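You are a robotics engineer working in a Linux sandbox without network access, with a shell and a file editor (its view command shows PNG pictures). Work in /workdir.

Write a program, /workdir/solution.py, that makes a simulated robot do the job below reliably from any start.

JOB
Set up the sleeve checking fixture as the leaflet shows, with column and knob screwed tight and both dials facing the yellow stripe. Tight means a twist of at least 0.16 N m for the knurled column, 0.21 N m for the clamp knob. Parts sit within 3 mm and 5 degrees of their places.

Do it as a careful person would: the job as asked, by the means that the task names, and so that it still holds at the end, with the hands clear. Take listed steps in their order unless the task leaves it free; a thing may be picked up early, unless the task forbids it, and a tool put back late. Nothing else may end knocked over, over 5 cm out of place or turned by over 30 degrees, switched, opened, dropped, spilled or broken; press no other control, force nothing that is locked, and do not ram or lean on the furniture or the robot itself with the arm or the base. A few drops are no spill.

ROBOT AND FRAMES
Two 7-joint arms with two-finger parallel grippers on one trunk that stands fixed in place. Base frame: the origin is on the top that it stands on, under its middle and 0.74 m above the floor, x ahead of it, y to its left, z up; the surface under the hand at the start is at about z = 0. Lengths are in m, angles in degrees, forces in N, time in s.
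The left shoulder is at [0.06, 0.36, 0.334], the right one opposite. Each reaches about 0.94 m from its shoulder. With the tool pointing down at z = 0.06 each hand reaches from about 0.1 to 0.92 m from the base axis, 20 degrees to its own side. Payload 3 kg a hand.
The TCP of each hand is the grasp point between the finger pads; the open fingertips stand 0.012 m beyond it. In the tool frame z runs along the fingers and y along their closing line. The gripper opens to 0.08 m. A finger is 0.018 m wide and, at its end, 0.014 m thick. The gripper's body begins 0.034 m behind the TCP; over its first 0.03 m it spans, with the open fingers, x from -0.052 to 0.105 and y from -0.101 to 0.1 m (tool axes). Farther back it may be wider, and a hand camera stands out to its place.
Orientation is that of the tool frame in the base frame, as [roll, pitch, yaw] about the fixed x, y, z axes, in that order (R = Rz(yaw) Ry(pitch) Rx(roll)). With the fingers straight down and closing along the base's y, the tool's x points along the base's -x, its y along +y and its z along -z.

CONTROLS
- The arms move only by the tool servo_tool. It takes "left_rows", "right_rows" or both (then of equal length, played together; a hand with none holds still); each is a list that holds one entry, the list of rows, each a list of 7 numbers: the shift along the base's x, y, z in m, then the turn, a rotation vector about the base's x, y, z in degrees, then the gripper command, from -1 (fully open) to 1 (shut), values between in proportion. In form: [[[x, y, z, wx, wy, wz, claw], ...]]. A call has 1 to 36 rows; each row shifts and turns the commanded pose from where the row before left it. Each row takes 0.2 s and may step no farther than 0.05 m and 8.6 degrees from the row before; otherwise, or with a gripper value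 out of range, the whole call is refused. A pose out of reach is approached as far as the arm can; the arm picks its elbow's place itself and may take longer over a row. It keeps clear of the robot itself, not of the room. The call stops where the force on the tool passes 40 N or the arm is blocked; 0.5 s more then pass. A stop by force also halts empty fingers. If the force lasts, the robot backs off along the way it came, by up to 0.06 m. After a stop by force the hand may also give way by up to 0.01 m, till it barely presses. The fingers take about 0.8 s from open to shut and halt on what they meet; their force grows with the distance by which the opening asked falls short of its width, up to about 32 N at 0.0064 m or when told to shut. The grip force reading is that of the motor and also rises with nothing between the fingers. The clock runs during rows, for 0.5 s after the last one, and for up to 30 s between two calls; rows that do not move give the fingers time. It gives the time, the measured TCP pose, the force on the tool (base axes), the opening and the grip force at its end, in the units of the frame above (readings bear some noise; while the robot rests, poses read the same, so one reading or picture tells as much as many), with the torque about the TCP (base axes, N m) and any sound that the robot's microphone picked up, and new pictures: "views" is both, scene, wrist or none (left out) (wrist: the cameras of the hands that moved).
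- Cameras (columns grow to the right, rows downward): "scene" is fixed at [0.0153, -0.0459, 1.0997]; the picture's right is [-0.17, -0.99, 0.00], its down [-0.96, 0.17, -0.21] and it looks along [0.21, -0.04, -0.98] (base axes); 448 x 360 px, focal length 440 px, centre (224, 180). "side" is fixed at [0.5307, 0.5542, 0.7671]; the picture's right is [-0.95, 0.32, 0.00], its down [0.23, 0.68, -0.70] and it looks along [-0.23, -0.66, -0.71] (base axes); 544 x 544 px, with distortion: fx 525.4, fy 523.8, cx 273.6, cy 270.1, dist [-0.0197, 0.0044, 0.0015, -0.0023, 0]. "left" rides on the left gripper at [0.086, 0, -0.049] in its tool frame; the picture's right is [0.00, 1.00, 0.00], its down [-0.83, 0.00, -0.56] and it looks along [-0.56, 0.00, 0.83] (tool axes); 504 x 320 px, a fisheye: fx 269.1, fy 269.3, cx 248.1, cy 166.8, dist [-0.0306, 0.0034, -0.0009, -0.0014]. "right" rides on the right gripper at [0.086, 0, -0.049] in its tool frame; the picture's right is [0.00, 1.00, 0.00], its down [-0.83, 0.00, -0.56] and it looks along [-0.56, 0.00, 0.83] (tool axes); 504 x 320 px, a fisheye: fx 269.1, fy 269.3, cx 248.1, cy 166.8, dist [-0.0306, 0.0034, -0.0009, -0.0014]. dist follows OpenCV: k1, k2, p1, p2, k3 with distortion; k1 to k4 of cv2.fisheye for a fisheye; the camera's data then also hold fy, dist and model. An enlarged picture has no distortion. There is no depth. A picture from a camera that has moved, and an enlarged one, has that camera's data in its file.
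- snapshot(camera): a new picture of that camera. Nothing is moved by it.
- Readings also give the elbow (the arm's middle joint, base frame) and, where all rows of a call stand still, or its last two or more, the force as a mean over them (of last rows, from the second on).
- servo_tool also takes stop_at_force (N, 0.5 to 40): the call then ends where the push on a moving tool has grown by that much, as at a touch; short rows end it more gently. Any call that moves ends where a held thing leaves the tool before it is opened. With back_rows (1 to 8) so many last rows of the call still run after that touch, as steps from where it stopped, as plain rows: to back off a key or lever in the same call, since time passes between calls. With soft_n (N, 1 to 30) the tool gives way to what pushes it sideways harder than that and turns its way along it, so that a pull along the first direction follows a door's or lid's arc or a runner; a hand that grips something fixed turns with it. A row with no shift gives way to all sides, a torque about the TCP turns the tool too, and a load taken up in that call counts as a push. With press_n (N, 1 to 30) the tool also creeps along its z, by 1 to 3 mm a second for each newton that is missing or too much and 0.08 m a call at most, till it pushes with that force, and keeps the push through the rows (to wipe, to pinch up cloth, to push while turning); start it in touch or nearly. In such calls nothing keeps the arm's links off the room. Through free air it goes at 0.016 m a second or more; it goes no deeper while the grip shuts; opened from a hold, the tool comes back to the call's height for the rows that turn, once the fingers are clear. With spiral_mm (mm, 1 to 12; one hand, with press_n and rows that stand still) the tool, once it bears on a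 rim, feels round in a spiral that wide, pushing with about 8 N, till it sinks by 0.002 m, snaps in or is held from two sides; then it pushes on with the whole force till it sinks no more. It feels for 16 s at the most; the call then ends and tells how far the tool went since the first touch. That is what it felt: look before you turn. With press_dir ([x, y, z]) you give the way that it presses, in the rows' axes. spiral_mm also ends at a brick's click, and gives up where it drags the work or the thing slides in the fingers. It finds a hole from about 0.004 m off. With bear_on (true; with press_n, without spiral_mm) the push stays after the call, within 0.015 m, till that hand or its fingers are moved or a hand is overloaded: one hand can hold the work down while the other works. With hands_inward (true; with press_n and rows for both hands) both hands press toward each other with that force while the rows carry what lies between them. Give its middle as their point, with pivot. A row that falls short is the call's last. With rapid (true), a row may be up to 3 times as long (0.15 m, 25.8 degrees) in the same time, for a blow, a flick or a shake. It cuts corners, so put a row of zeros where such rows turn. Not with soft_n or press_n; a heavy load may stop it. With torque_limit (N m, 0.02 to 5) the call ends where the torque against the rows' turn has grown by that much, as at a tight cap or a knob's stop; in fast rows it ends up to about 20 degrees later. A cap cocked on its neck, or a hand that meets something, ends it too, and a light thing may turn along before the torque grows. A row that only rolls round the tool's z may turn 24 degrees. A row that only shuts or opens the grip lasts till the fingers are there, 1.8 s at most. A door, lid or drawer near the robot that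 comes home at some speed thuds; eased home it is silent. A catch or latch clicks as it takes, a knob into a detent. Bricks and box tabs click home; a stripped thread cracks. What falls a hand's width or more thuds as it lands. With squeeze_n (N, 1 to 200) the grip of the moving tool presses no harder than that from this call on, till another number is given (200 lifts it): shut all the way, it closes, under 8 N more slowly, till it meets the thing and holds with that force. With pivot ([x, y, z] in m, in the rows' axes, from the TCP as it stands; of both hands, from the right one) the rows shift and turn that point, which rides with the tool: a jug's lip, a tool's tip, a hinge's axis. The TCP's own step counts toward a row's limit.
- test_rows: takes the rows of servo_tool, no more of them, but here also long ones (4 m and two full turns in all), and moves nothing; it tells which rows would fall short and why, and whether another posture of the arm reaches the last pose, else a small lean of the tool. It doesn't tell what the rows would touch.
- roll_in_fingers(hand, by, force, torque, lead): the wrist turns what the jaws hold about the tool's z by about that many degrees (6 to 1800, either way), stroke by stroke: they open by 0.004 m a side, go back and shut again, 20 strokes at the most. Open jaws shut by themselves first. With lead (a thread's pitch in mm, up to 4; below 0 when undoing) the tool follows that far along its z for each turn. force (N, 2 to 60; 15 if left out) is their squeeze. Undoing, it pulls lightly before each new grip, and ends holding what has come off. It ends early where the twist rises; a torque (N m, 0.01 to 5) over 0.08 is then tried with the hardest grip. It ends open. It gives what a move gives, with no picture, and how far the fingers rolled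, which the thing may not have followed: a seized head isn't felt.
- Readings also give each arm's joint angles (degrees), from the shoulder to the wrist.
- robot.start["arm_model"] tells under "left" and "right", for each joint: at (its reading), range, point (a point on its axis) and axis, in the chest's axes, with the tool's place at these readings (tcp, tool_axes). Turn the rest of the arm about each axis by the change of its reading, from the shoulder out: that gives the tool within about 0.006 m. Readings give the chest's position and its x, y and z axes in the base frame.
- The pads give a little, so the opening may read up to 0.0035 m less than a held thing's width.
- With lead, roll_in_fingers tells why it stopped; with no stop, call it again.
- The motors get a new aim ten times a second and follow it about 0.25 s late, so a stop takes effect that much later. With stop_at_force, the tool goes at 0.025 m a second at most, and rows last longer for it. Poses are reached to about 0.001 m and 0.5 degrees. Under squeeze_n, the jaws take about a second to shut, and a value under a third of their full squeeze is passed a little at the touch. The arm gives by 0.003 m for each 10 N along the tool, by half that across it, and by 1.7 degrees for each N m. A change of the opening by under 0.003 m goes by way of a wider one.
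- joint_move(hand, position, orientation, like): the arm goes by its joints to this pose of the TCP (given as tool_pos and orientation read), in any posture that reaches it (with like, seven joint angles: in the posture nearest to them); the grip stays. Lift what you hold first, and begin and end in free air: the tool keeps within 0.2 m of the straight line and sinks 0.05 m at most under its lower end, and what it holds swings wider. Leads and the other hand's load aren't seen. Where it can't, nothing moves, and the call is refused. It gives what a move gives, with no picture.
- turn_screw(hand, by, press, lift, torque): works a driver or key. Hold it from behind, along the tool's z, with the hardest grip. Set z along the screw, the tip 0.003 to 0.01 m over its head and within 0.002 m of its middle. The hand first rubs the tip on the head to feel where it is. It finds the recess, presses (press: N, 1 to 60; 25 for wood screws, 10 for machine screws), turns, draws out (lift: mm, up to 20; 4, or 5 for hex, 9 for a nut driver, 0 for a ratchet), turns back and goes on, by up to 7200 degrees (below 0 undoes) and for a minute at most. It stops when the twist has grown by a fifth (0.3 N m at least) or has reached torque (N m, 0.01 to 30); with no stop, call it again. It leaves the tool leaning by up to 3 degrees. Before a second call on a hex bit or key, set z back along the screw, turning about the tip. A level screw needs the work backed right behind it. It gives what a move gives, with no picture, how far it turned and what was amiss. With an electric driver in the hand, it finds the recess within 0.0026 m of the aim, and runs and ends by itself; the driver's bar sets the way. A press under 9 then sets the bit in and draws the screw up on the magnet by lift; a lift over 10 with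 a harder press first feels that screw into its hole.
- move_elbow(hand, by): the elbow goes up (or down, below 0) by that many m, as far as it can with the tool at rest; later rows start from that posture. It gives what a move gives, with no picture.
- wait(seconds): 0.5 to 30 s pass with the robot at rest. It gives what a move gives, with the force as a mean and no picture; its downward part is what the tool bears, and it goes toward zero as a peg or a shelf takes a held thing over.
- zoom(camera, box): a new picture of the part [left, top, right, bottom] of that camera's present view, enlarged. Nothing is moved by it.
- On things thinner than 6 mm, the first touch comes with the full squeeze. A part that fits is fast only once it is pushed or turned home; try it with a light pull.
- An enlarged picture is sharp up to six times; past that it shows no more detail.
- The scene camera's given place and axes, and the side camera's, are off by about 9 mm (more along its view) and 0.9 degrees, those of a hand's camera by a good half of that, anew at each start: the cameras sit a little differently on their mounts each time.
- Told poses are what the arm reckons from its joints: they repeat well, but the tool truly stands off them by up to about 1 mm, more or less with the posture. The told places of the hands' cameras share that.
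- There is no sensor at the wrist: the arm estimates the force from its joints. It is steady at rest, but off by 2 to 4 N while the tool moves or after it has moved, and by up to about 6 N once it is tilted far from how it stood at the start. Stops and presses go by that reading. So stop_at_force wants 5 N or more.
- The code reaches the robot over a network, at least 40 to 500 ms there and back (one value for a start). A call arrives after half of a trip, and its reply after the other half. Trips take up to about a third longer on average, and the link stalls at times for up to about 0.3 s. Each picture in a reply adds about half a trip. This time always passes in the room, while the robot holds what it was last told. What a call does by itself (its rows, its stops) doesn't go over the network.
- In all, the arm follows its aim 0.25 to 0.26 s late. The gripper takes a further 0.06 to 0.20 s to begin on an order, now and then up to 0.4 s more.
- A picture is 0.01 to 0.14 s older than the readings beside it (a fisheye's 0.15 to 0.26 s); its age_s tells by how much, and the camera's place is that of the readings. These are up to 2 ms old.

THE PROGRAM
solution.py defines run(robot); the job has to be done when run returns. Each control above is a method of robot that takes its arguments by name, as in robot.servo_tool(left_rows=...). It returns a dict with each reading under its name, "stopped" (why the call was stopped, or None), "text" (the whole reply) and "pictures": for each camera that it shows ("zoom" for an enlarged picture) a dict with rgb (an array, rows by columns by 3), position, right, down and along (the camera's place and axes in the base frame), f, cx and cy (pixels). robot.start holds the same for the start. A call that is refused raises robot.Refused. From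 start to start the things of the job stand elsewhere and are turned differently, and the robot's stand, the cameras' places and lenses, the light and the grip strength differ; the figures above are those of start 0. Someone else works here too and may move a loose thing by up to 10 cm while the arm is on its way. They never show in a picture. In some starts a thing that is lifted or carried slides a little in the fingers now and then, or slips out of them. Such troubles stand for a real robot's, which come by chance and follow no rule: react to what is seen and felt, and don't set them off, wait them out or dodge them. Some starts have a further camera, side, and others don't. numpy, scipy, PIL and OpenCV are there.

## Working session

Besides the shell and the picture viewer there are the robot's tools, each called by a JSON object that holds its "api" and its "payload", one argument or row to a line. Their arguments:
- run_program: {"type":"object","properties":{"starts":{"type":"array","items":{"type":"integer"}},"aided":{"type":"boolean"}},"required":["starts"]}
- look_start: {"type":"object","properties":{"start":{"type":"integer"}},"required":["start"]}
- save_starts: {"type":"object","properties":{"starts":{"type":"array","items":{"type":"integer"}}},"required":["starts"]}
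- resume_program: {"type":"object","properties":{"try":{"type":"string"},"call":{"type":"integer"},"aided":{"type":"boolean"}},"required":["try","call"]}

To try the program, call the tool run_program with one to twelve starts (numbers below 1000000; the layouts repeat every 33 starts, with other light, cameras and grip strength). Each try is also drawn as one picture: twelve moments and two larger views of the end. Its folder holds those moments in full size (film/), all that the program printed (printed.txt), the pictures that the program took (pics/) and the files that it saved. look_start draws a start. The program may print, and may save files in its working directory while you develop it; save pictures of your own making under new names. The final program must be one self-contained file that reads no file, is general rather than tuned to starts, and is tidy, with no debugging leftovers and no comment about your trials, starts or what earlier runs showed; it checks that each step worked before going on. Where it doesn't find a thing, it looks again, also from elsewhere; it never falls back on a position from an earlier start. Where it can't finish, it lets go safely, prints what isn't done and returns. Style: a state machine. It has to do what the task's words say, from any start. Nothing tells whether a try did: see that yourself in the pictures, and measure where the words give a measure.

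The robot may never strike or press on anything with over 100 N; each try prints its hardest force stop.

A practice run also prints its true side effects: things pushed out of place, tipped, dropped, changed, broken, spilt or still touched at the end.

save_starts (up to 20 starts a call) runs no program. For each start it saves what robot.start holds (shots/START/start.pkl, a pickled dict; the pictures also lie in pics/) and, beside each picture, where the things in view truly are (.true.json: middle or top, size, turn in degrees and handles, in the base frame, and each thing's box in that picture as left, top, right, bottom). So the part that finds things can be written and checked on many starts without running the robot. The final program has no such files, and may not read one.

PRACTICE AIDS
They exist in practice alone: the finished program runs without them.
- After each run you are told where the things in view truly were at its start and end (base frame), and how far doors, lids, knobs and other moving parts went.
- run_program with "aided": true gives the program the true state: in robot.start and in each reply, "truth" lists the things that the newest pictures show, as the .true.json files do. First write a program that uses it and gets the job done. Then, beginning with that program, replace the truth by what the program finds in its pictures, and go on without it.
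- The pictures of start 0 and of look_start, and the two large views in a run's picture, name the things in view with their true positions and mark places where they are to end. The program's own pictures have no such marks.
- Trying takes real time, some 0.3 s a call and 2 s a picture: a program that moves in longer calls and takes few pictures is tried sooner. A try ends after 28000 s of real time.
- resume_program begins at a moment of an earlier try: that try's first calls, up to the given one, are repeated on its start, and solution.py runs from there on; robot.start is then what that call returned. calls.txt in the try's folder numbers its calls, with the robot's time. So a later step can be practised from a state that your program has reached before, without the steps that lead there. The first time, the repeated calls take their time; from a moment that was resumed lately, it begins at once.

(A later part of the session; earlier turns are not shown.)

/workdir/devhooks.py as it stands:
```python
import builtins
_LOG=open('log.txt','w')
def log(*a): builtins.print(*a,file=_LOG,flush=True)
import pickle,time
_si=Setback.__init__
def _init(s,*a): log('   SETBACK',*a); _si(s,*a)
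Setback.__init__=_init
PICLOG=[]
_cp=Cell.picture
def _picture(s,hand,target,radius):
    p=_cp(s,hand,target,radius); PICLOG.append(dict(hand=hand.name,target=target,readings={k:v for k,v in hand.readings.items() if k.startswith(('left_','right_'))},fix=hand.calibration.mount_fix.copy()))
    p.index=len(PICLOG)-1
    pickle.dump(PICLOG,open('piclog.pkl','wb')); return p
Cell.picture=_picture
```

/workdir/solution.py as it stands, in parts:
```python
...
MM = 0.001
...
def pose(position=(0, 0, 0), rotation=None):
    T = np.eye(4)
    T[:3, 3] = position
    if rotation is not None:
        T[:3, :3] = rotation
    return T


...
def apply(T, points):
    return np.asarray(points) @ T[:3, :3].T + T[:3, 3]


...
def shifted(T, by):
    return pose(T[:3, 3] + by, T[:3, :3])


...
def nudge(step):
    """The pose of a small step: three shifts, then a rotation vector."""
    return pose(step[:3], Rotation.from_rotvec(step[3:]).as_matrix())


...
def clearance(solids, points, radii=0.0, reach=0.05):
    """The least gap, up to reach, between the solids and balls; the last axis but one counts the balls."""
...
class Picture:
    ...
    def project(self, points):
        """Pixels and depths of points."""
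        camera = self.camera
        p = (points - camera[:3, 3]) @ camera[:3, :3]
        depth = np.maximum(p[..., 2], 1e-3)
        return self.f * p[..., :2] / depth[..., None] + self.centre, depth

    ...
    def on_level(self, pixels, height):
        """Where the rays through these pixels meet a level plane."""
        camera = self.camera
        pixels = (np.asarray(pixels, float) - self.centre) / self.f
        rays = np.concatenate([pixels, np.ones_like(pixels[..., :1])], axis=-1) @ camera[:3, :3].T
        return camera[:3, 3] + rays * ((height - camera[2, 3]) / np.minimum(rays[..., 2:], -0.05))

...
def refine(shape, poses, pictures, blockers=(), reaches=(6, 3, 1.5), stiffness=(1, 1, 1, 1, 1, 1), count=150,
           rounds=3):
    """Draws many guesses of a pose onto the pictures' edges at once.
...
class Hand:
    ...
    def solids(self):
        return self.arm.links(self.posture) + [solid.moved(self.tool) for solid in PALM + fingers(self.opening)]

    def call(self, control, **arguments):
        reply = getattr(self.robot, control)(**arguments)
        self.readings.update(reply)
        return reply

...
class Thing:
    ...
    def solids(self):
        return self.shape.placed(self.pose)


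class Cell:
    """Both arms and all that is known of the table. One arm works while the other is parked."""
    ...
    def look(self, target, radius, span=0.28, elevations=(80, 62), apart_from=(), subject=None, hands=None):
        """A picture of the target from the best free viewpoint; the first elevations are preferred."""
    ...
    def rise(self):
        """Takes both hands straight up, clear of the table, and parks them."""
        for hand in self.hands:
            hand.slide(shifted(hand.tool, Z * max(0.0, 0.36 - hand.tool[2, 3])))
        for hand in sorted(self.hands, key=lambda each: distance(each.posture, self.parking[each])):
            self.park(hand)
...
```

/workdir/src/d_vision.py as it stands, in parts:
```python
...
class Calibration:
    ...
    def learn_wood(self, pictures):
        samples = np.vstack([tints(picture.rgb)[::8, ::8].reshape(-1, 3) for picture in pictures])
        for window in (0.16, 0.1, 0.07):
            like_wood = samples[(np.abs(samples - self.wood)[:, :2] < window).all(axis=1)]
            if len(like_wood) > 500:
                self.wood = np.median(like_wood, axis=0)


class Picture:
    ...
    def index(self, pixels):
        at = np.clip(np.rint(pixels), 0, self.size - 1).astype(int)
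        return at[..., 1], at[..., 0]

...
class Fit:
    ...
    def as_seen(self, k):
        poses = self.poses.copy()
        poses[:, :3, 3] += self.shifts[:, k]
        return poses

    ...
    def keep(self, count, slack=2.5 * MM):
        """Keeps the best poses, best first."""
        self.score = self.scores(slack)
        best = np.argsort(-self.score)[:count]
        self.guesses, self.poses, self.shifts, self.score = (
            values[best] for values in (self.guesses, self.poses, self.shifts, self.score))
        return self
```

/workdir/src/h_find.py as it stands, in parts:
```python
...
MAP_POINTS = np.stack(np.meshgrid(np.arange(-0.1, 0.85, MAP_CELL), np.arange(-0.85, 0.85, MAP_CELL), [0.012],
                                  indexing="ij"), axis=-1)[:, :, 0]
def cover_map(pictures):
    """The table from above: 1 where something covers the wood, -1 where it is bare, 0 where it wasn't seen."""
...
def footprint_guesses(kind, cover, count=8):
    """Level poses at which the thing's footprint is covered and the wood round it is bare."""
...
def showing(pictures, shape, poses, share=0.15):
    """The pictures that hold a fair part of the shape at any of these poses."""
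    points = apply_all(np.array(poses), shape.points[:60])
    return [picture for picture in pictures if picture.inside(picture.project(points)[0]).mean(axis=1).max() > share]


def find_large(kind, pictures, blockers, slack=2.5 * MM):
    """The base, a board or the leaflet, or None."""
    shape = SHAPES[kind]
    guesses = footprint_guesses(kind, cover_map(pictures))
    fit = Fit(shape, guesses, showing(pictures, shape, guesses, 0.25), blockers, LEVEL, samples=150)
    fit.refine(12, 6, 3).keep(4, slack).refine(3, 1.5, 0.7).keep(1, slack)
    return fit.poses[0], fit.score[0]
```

View /workdir/tmp/m.png

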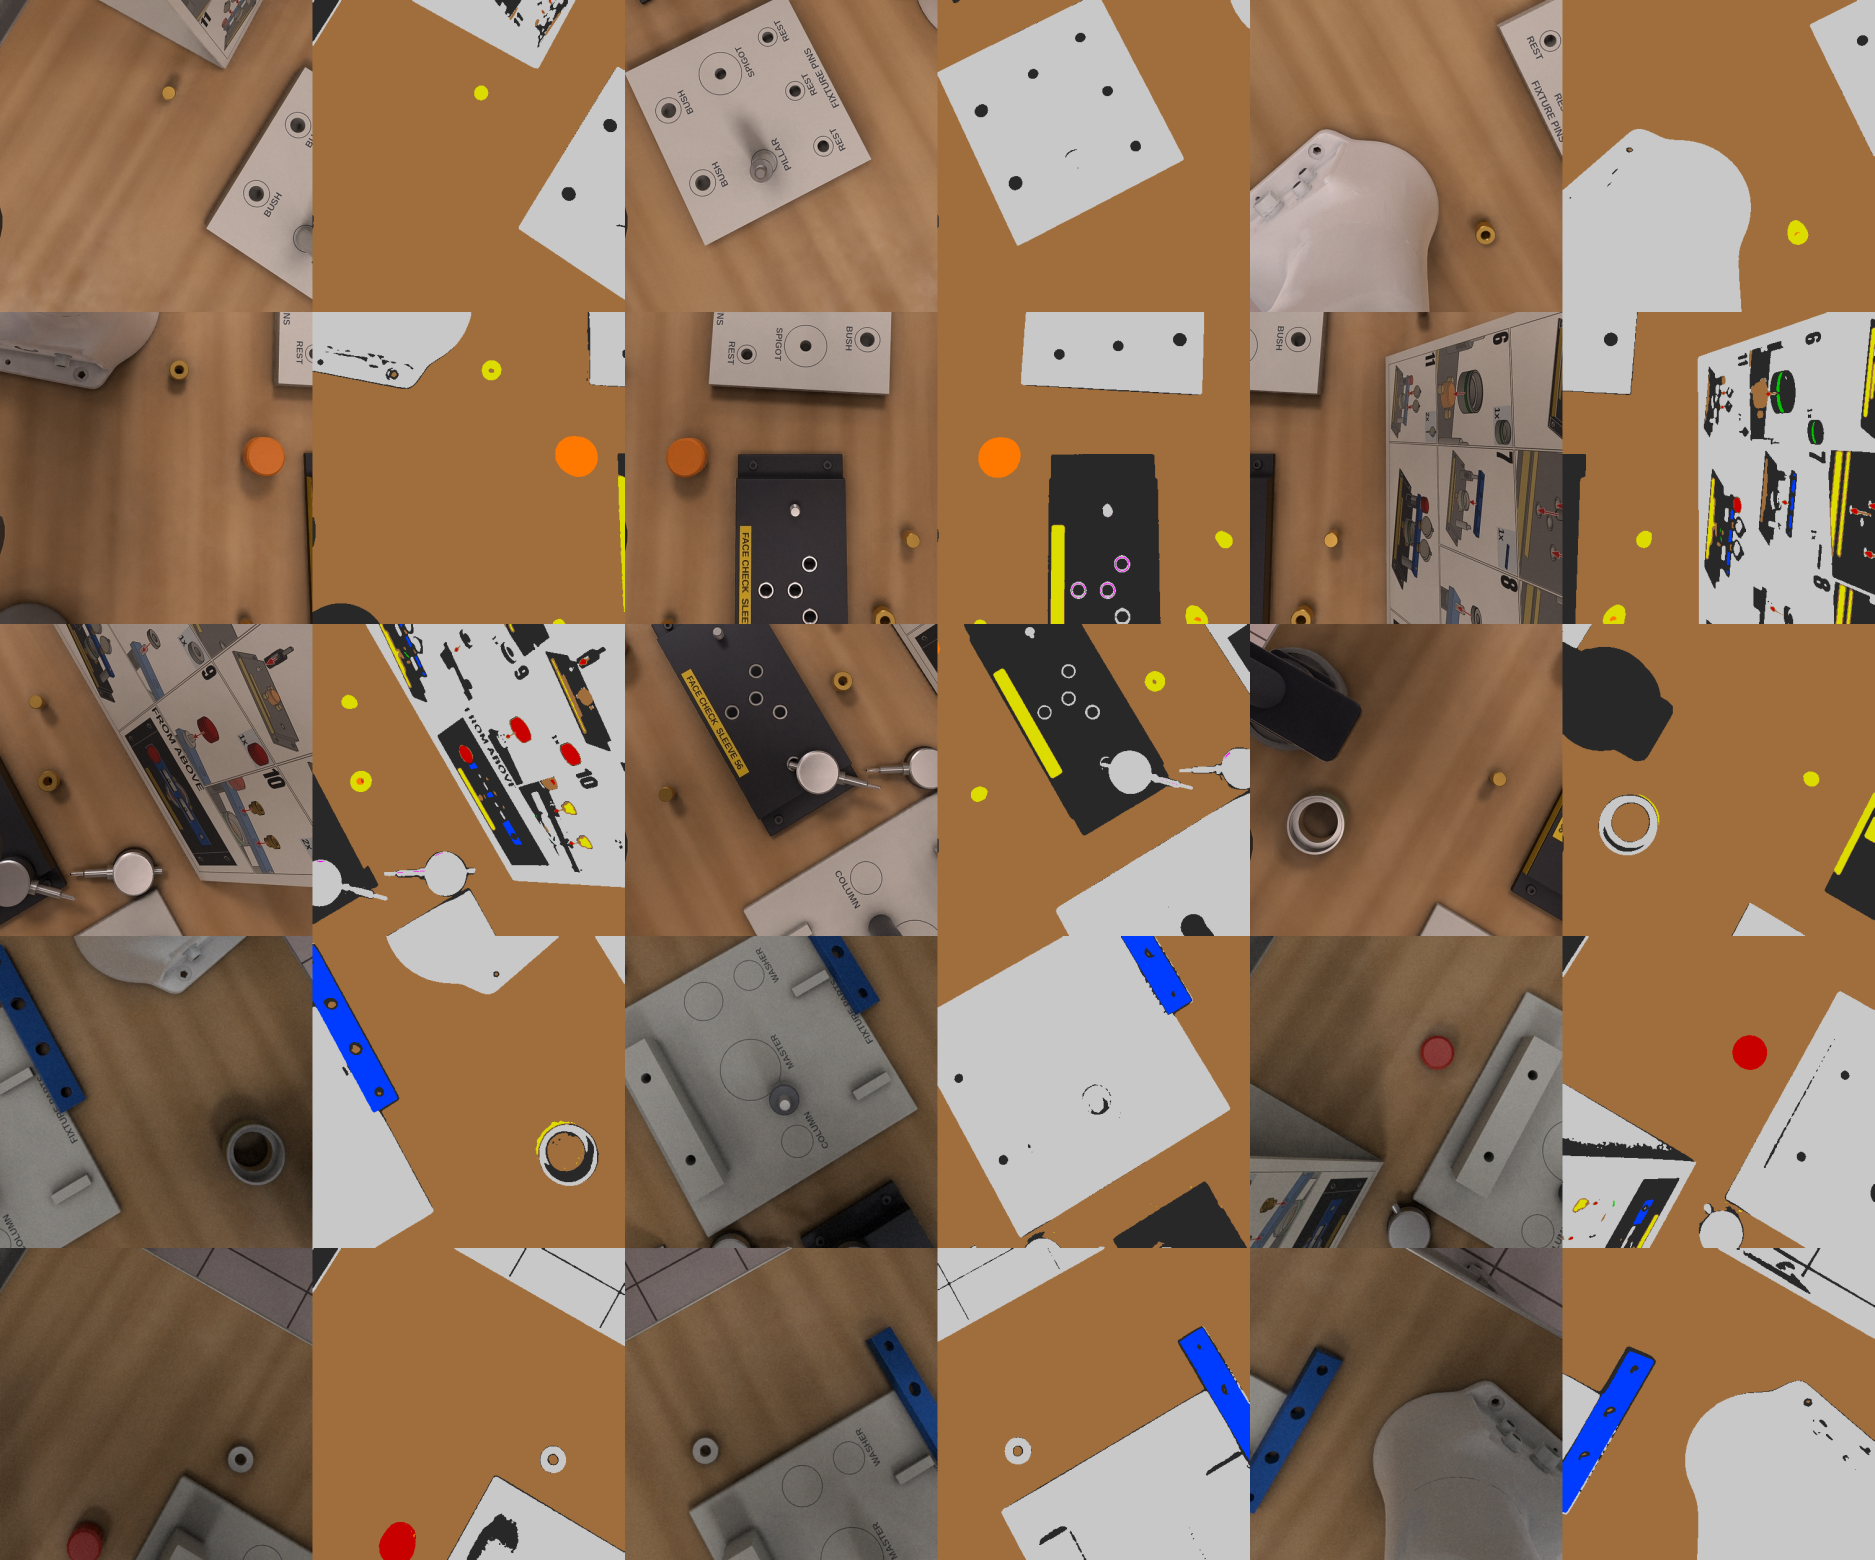

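```bash
cd /workdir && python3 - <<'E'
s=open('src/h_find.py').read()
a=s.index('def find_large')
s=s[:a]+'''def find_large(kind, pictures, cell, slack=2.5 * MM):
    """The base, a board or the leaflet, or None."""
    shape = SHAPES[kind]
    cover = cover_map(pictures)
    cover[clearance([solid for thing in cell.things for solid in thing.solids()],
                    MAP_POINTS[..., None, :] * [1, 1, 0.3]) < 8 * MM] = -1
    guesses = footprint_guesses(kind, cover)
    fit = Fit(shape, guesses, showing(pictures, shape, guesses, 0.25), cell.solids(), LEVEL, samples=150)
    fit.refine(12, 6, 3).keep(4, slack).refine(3, 1.5, 0.7).keep(1, slack)
    return Thing(kind, fit.poses[0]) if fit.score[0] > 0.3 else None


def sighting_of_base(picture, guess):
    """Points of the base and the pixels at which this one picture shows them, or None."""
    shape = SHAPES["base"]
    offsets = np.arange(-12, 13, 6) * MM
    fit = Fit(shape, [shifted(guess, [x, y, 0]) for x in offsets for y in offsets], [picture], spread=(20, 20, 10, 2, 2, 3))
    fit.refine(4, 2).keep(3)
    fit.samples = 600
    fit.refine(1, 0.4).keep(1)
    points = MM * np.array([(x, y, BASE_TOP) for x in (-45, 0, 35) for y in (-70, 0, 70)])
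    return (points, picture.project(apply(fit.as_seen(0)[0], points))[0]) if fit.score[0] > 0.5 else None


def calibrate(calibrations, sightings, base):
    """Finds how the cameras sit and where the base stands, so that all pictures of it agree. Returns the misfit."""
    start = base.pose.copy()

    def misfits(values):
        for k, calibration in enumerate(calibrations):
            calibration.mount_fix = nudge(values[3 + 6 * k:9 + 6 * k])
        base.pose = start @ nudge(np.r_[values[:2], 0, 0, 0, values[2]])
        rows = [values[3:] / np.tile([0.008] * 3 + [0.012] * 3, len(calibrations))]
        for picture, points, pixels in sightings:
            found, depth = picture.project(apply(base.pose, points))
            rows.append(((found - pixels) * depth[:, None] / picture.f).ravel() / VIEW_ERROR)
        return np.concatenate(rows)

    best = least_squares(misfits, np.zeros(3 + 6 * len(calibrations)), loss="soft_l1", x_scale=0.01).x
    return np.abs(misfits(best)[6 * len(calibrations):]).mean() * VIEW_ERROR
'''
open('src/h_find.py','w').write(s)
E
cat > exp.py <<'E'
def run(robot):
    t0=time.time(); c=Cell(robot); c.rise(); P=[]
    for k,y in enumerate(np.linspace(0.6,-0.6,7)):
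        for x in (0.13,0.33,0.53)[::1-2*(k%2)]:
            P.append(c.look(np.array([x,y,0.01]),0.145,0.42,(86,70,55)))
    P=[p for p in P if p]
    for h in c.hands: h.calibration.learn_wood([p for p in P if p.calibration is h.calibration])
    base=find_large('base',P,c,20*MM); c.things.append(base); S=[]
    for h in c.hands[::-1]:
        own=[]
        for span,els in ((0.42,(86,)),(0.23,(55,65)),(0.25,(55,65)),(0.25,(55,65)),(0.26,(86,75)),(0.4,(55,65))):
            p=c.look(apply(base.pose,[0,0,0.022]),min(0.125,0.4*span),span,els,own[1:],base,[h])
            if p is None: log('none',h.name,span); continue
            own.append(p); s=sighting_of_base(p,base.pose)
            h.call('wait',seconds=1.0); p2=c.picture(h,apply(base.pose,[0,0,0.022]),min(0.125,0.4*span)); s2=sighting_of_base(p2,base.pose)
            if s and s2: S.append((p2,*s2)); log(h.name,span,'told moved',((p2.eye-p.eye)*1e3).round(2),'seen moved',((p2.on_level(s2[1],0.022)-p.on_level(s[1],0.022)).mean(0)*1e3).round(2))
            else: log('no fit',h.name,span)
    e=calibrate([h.calibration for h in c.hands],S,base)
    for p,pts,px in S: log(p.eye.round(2),((p.on_level(px,0.022)-apply(base.pose,pts)).mean(0)*1e3).round(2))
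    log(e,base.pose[:3,3],[(h.calibration.mount_fix[:3,3]*1e3).round(1) for h in c.hands])
    print('real',round(time.time()-t0),round(time.process_time()),len(S),round(e*1e3,2))
E
cat src/*.py devhooks.py exp.py > solution.py
```

```text
(no output)
```

{"api": "run_program", "payload": {
  "starts": [0,26]
}}

```text
start 0: the program crashed; ended at 79 s after 52 calls; force stops 0; side effects: none; picture: runs/014_start0/film.png
truly, at the start (base frame, m): rest button middle [0.171, -0.06, 0.012], turned -28.0 degrees; rest button middle [0.483, 0.202, 0.012], turned 168.0 degrees; rest button middle [0.565, 0.208, 0.012], turned -107.0 degrees; centring spigot middle [0.187, -0.004, 0.017], turned -80.0 degrees; guide pillar middle [0.308, 0.283, 0.05], turned -97.0 degrees; master sleeve middle [0.067, -0.219, 0.015], turned 56.0 degrees; gauge bridge middle [0.227, -0.458, 0.017], turned -139.0 degrees; thick washer middle [0.453, -0.473, 0.012], turned -103.0 degrees; stem bush middle [0.461, 0.078, 0.01], turned -121.0 degrees; dial gauge middle [0.196, -0.144, 0.009], turned 12.0 degrees; stem bush middle [0.231, -0.071, 0.01], turned -106.0 degrees; dial gauge middle [0.405, -0.554, 0.009], turned -85.0 degrees; knurled column middle [0.24, -0.213, 0.045], turned -146.0 degrees; clamp knob middle [0.565, -0.294, 0.01], turned -63.0 degrees; fixture leaflet middle [0.611, -0.036, 0.133], turned -90.0 degrees; gauge parts board middle [0.345, -0.375, 0.024], turned -90.0 degrees
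truly, at the end (base frame, m): rest button middle [0.171, -0.06, 0.012], turned -28.0 degrees; rest button middle [0.483, 0.202, 0.012], turned 168.0 degrees; rest button middle [0.565, 0.208, 0.012], turned -107.0 degrees; centring spigot middle [0.187, -0.004, 0.017], turned -80.0 degrees; guide pillar middle [0.308, 0.283, 0.05], turned -97.0 degrees; master sleeve middle [0.067, -0.219, 0.015], turned 56.0 degrees; gauge bridge middle [0.227, -0.458, 0.017], turned -139.0 degrees; thick washer middle [0.453, -0.473, 0.012], turned -103.0 degrees; stem bush middle [0.461, 0.078, 0.01], turned -121.0 degrees; dial gauge middle [0.196, -0.144, 0.009], turned 12.0 degrees; stem bush middle [0.231, -0.071, 0.01], turned -106.0 degrees; dial gauge middle [0.405, -0.554, 0.009], turned -85.0 degrees; knurled column middle [0.24, -0.213, 0.045], turned -146.0 degrees; clamp knob middle [0.565, -0.294, 0.01], turned -63.0 degrees; gauge parts board middle [0.345, -0.375, 0.024], turned -90.0 degrees
Traceback (most recent call last):
  File "solution.py", line 1151, in run
    base=find_large('base',P,c,20*MM); c.things.append(base); S=[]
  File "solution.py", line 1093, in find_large
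    cover = cover_map(pictures)
  File "solution.py", line 1055, in cover_map
    bare = picture.colours[picture.index(picture.project(MAP_POINTS)[0])] == WOOD
                           ~~~~~~~~~~~~~^^^^^^^^^^^^^^^^^^^^^^^^^^^^^^^^
TypeError: 'int' object is not callable

start 26: the program crashed; ended at 77 s after 51 calls; force stops 0; side effects: none; picture: runs/014_start26/film.png
truly, at the start (base frame, m): rest button middle [0.379, 0.016, 0.012], turned -156.0 degrees; rest button middle [0.349, -0.137, 0.012], turned -140.0 degrees; rest button middle [0.381, -0.119, 0.012], turned -79.0 degrees; centring spigot middle [0.105, 0.035, 0.017], turned -133.0 degrees; guide pillar middle [0.293, 0.199, 0.05], turned -93.0 degrees; master sleeve middle [0.412, -0.57, 0.02], turned -79.0 degrees; gauge bridge middle [0.206, -0.073, 0.006], turned -97.0 degrees; thick washer middle [0.407, -0.178, 0.004], turned -21.0 degrees; stem bush middle [0.55, 0.143, 0.01], turned -168.0 degrees; dial gauge middle [0.187, -0.233, 0.009], turned 148.0 degrees; stem bush middle [0.41, 0.222, 0.01], turned 104.0 degrees; dial gauge middle [0.251, -0.519, 0.017], turned -76.0 degrees; knurled column middle [0.285, -0.294, 0.045], turned -54.0 degrees; clamp knob middle [0.345, -0.311, 0.015], turned 112.0 degrees; fixture leaflet middle [0.564, -0.13, 0.133], turned -90.0 degrees; gauge parts board middle [0.293, -0.454, 0.024], turned -77.0 degrees
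truly, at the end (base frame, m): rest button middle [0.379, 0.016, 0.012], turned -156.0 degrees; rest button middle [0.349, -0.137, 0.012], turned -140.0 degrees; rest button middle [0.381, -0.119, 0.012], turned -79.0 degrees; centring spigot middle [0.105, 0.035, 0.017], turned -133.0 degrees; guide pillar middle [0.293, 0.199, 0.05], turned -93.0 degrees; master sleeve middle [0.412, -0.57, 0.02], turned -79.0 degrees; gauge bridge middle [0.206, -0.073, 0.006], turned -97.0 degrees; thick washer middle [0.407, -0.178, 0.004], turned -21.0 degrees; stem bush middle [0.55, 0.143, 0.01], turned -168.0 degrees; dial gauge middle [0.187, -0.233, 0.009], turned 148.0 degrees; stem bush middle [0.41, 0.222, 0.01], turned 104.0 degrees; dial gauge middle [0.251, -0.519, 0.017], turned -76.0 degrees; knurled column middle [0.285, -0.294, 0.045], turned -54.0 degrees; clamp knob middle [0.345, -0.311, 0.015], turned 112.0 degrees; gauge parts board middle [0.293, -0.454, 0.024], turned -77.0 degrees
Traceback (most recent call last):
  File "solution.py", line 1151, in run
    base=find_large('base',P,c,20*MM); c.things.append(base); S=[]
  File "solution.py", line 1093, in find_large
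    cover = cover_map(pictures)
  File "solution.py", line 1055, in cover_map
    bare = picture.colours[picture.index(picture.project(MAP_POINTS)[0])] == WOOD
                           ~~~~~~~~~~~~~^^^^^^^^^^^^^^^^^^^^^^^^^^^^^^^^
TypeError: 'int' object is not callable
```

```bash
cd /workdir && cat runs/014*/log.txt
```

```text
   SETBACK the left arm finds no way: it found no way there; nothing moved
   SETBACK the right arm finds no way: it found no way there; nothing moved
   SETBACK the left arm finds no way: it found no way there; nothing moved
   SETBACK the right arm finds no way: it found no way there; nothing moved
```

```bash
cd /workdir && sed -i 's/p.index=len/p.n=len/' devhooks.py && cat src/*.py devhooks.py exp.py > solution.py
```

```text
(no output)
```

{"api": "run_program", "payload": {
  "starts": [0,26]
}}

```text
start 0: the program ran to its end; ended at 157 s after 107 calls; force stops 0; side effects: none; picture: runs/015_start0/film.png
truly, at the start (base frame, m): rest button middle [0.171, -0.06, 0.012], turned -28.0 degrees; rest button middle [0.483, 0.202, 0.012], turned 168.0 degrees; rest button middle [0.565, 0.208, 0.012], turned -107.0 degrees; centring spigot middle [0.187, -0.004, 0.017], turned -80.0 degrees; guide pillar middle [0.308, 0.283, 0.05], turned -97.0 degrees; master sleeve middle [0.067, -0.219, 0.015], turned 56.0 degrees; gauge bridge middle [0.227, -0.458, 0.017], turned -139.0 degrees; thick washer middle [0.453, -0.473, 0.012], turned -103.0 degrees; stem bush middle [0.461, 0.078, 0.01], turned -121.0 degrees; dial gauge middle [0.196, -0.144, 0.009], turned 12.0 degrees; stem bush middle [0.231, -0.071, 0.01], turned -106.0 degrees; dial gauge middle [0.405, -0.554, 0.009], turned -85.0 degrees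; knurled column middle [0.24, -0.213, 0.045], turned -146.0 degrees; clamp knob middle [0.565, -0.294, 0.01], turned -63.0 degrees; fixture leaflet middle [0.611, -0.036, 0.133], turned -90.0 degrees; gauge parts board middle [0.345, -0.375, 0.024], turned -90.0 degrees
truly, at the end (base frame, m): rest button middle [0.171, -0.06, 0.012], turned -28.0 degrees; rest button middle [0.483, 0.202, 0.012], turned 168.0 degrees; rest button middle [0.565, 0.208, 0.012], turned -107.0 degrees; centring spigot middle [0.187, -0.004, 0.017], turned -80.0 degrees; guide pillar middle [0.308, 0.283, 0.05], turned -97.0 degrees; master sleeve middle [0.067, -0.219, 0.015], turned 56.0 degrees; gauge bridge middle [0.227, -0.458, 0.017], turned -139.0 degrees; thick washer middle [0.453, -0.473, 0.012], turned -103.0 degrees; stem bush middle [0.461, 0.078, 0.01], turned -121.0 degrees; dial gauge middle [0.196, -0.144, 0.009], turned 12.0 degrees; stem bush middle [0.231, -0.071, 0.01], turned -106.0 degrees; dial gauge middle [0.405, -0.554, 0.009], turned -85.0 degrees; knurled column middle [0.24, -0.213, 0.045], turned -146.0 degrees; clamp knob middle [0.565, -0.294, 0.01], turned -63.0 degrees; gauge parts board middle [0.345, -0.375, 0.024], turned -90.0 degrees; fixture leaflet middle [0.611, -0.036, 0.133], turned -90.0 degrees
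real 90 20 12 0.45

start 26: the program ran to its end; ended at 160 s after 106 calls; force stops 0; side effects: none; picture: runs/015_start26/film.png
truly, at the start (base frame, m): rest button middle [0.379, 0.016, 0.012], turned -156.0 degrees; rest button middle [0.349, -0.137, 0.012], turned -140.0 degrees; rest button middle [0.381, -0.119, 0.012], turned -79.0 degrees; centring spigot middle [0.105, 0.035, 0.017], turned -133.0 degrees; guide pillar middle [0.293, 0.199, 0.05], turned -93.0 degrees; master sleeve middle [0.412, -0.57, 0.02], turned -79.0 degrees; gauge bridge middle [0.206, -0.073, 0.006], turned -97.0 degrees; thick washer middle [0.407, -0.178, 0.004], turned -21.0 degrees; stem bush middle [0.55, 0.143, 0.01], turned -168.0 degrees; dial gauge middle [0.187, -0.233, 0.009], turned 148.0 degrees; stem bush middle [0.41, 0.222, 0.01], turned 104.0 degrees; dial gauge middle [0.251, -0.519, 0.017], turned -76.0 degrees; knurled column middle [0.285, -0.294, 0.045], turned -54.0 degrees; clamp knob middle [0.345, -0.311, 0.015], turned 112.0 degrees; fixture leaflet middle [0.564, -0.13, 0.133], turned -90.0 degrees; gauge parts board middle [0.293, -0.454, 0.024], turned -77.0 degrees
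truly, at the end (base frame, m): rest button middle [0.379, 0.016, 0.012], turned -156.0 degrees; rest button middle [0.349, -0.137, 0.012], turned -140.0 degrees; rest button middle [0.381, -0.119, 0.012], turned -79.0 degrees; centring spigot middle [0.105, 0.035, 0.017], turned -133.0 degrees; guide pillar middle [0.293, 0.199, 0.05], turned -93.0 degrees; master sleeve middle [0.412, -0.57, 0.02], turned -79.0 degrees; gauge bridge middle [0.206, -0.073, 0.006], turned -97.0 degrees; thick washer middle [0.407, -0.178, 0.004], turned -21.0 degrees; stem bush middle [0.55, 0.143, 0.01], turned -168.0 degrees; dial gauge middle [0.187, -0.233, 0.009], turned 148.0 degrees; stem bush middle [0.41, 0.222, 0.01], turned 104.0 degrees; dial gauge middle [0.251, -0.519, 0.017], turned -76.0 degrees; knurled column middle [0.285, -0.294, 0.045], turned -54.0 degrees; clamp knob middle [0.345, -0.311, 0.015], turned 112.0 degrees; fixture leaflet middle [0.564, -0.13, 0.133], turned -90.0 degrees; pin block middle [0.285, 0.15, 0.01], turned -93.0 degrees
real 91 20 12 0.56
```

```bash
cd /workdir && cat runs/015*/log.txt
```

```text
   SETBACK the left arm finds no way: it found no way there; nothing moved
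   SETBACK the right arm finds no way: it found no way there; nothing moved
right 0.42 told moved [-0.1 -0.1  0.2] seen moved [ 0.07 -0.05 -0.  ]
right 0.23 told moved [0.1 0.1 0. ] seen moved [-0.03 -0.14  0.  ]
right 0.25 told moved [-0.1 -0.1  0. ] seen moved [0.11 0.03 0.  ]
right 0.25 told moved [ 0.   0.1 -0.1] seen moved [0.19 0.44 0.  ]
right 0.26 told moved [-0.1  0.2  0. ] seen moved [-0.11  0.11  0.  ]
right 0.4 told moved [0.  0.4 0.1] seen moved [0.56 0.92 0.  ]
left 0.42 told moved [ 0.1  0.  -0.1] seen moved [ 0.14  0.2  -0.  ]
left 0.23 told moved [-0.1 -0.2  0.2] seen moved [-0.08  0.52  0.  ]
left 0.25 told moved [ 0.   0.1 -0.1] seen moved [-0.09  0.07 -0.  ]
left 0.25 told moved [-0.1  0.2  0. ] seen moved [-0.48 -0.02  0.  ]
left 0.26 told moved [0.  0.1 0. ] seen moved [-0.04  0.05  0.  ]
left 0.4 told moved [-0.1  0.   0. ] seen moved [0.02 0.25 0.  ]
[ 0.31 -0.08  0.43] [-0.12 -0.45  0.  ]
[ 0.26 -0.12  0.22] [-0.65 -0.5   0.  ]
[0.27 0.04 0.22] [-0.2  -1.11  0.  ]
[ 0.34 -0.31  0.35] [-0.71 -0.2   0.  ]
[ 0.39 -0.04  0.26] [-0.07 -0.78  0.  ]
[ 0.11 -0.08  0.34] [ 0.1  -0.11  0.  ]
[ 0.31 -0.08  0.44] [0.24 0.52 0.  ]
[0.27 0.04 0.21] [0.22 0.21 0.  ]
[ 0.21 -0.15  0.23] [0.   0.24 0.  ]
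[ 0.27 -0.2   0.22] [0.76 1.27 0.  ]
[ 0.36 -0.06  0.28] [0.42 1.05 0.  ]
[ 0.48 -0.32  0.41] [ 0.42 -0.09  0.  ]
0.000454340424200514 [ 3.40066369e-01 -7.95036054e-02 -1.49314599e-07] [array([ 1.1, -2.7,  0.6]), array([-1.3,  0.5,  9.4])]
   SETBACK the left arm finds no way: it found no way there; nothing moved
   SETBACK the right arm finds no way: it found no way there; nothing moved
right 0.42 told moved [ 0.2 -0.1 -0.1] seen moved [-0.09 -0.23 -0.  ]
right 0.23 told moved [0.1 0.  0.1] seen moved [0.16 0.92 0.  ]
right 0.25 told moved [0.  0.2 0.1] seen moved [0.06 0.1  0.  ]
right 0.25 told moved [-0.1  0.1  0. ] seen moved [0.14 0.05 0.  ]
right 0.26 told moved [-0.1 -0.2  0.1] seen moved [-0.22 -0.09  0.  ]
right 0.4 told moved [0.  0.2 0. ] seen moved [0.11 2.21 0.  ]
left 0.42 told moved [-0.1  0.   0. ] seen moved [-0.05 -0.08 -0.  ]
left 0.23 told moved [0.1 0.  0. ] seen moved [0.1  0.15 0.  ]
left 0.25 told moved [ 0.   0.2 -0.1] seen moved [ 0.29  0.33 -0.  ]
left 0.25 told moved [0.  0.  0.1] seen moved [0.12 0.2  0.  ]
left 0.26 told moved [0. 0. 0.] seen moved [ 0.07 -0.03  0.  ]
left 0.4 told moved [ 0.  -0.2  0.1] seen moved [ 0.04 -0.71  0.  ]
[ 0.26 -0.13  0.45] [-0.52  0.24  0.  ]
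[ 0.39 -0.13  0.24] [0.19 0.51 0.  ]
[0.29 0.07 0.3 ] [0.2  1.38 0.  ]
[ 0.16 -0.2   0.33] [-0.05  0.79  0.  ]
[ 0.29 -0.15  0.29] [-0.07  0.55  0.  ]
[ 0.41 -0.33  0.36] [0.59 2.58 0.  ]
[ 0.26 -0.13  0.45] [-0.26 -0.83  0.  ]
[ 0.22 -0.01  0.22] [ 0.14 -0.55  0.  ]
[ 0.16 -0.21  0.24] [ 0.01 -0.74  0.  ]
[ 0.36 -0.26  0.24] [ 0.04 -0.79  0.  ]
[ 0.31 -0.13  0.29] [-0.24 -0.53  0.  ]
[0.41 0.07 0.36] [ 0.37 -0.75  0.  ]
0.0005588792179544037 [ 2.89893070e-01 -1.29652385e-01 -1.98903289e-07] [array([ -2.2,  -1.4, -11.7]), array([  2.5,  -0.7, -10.7])]
```

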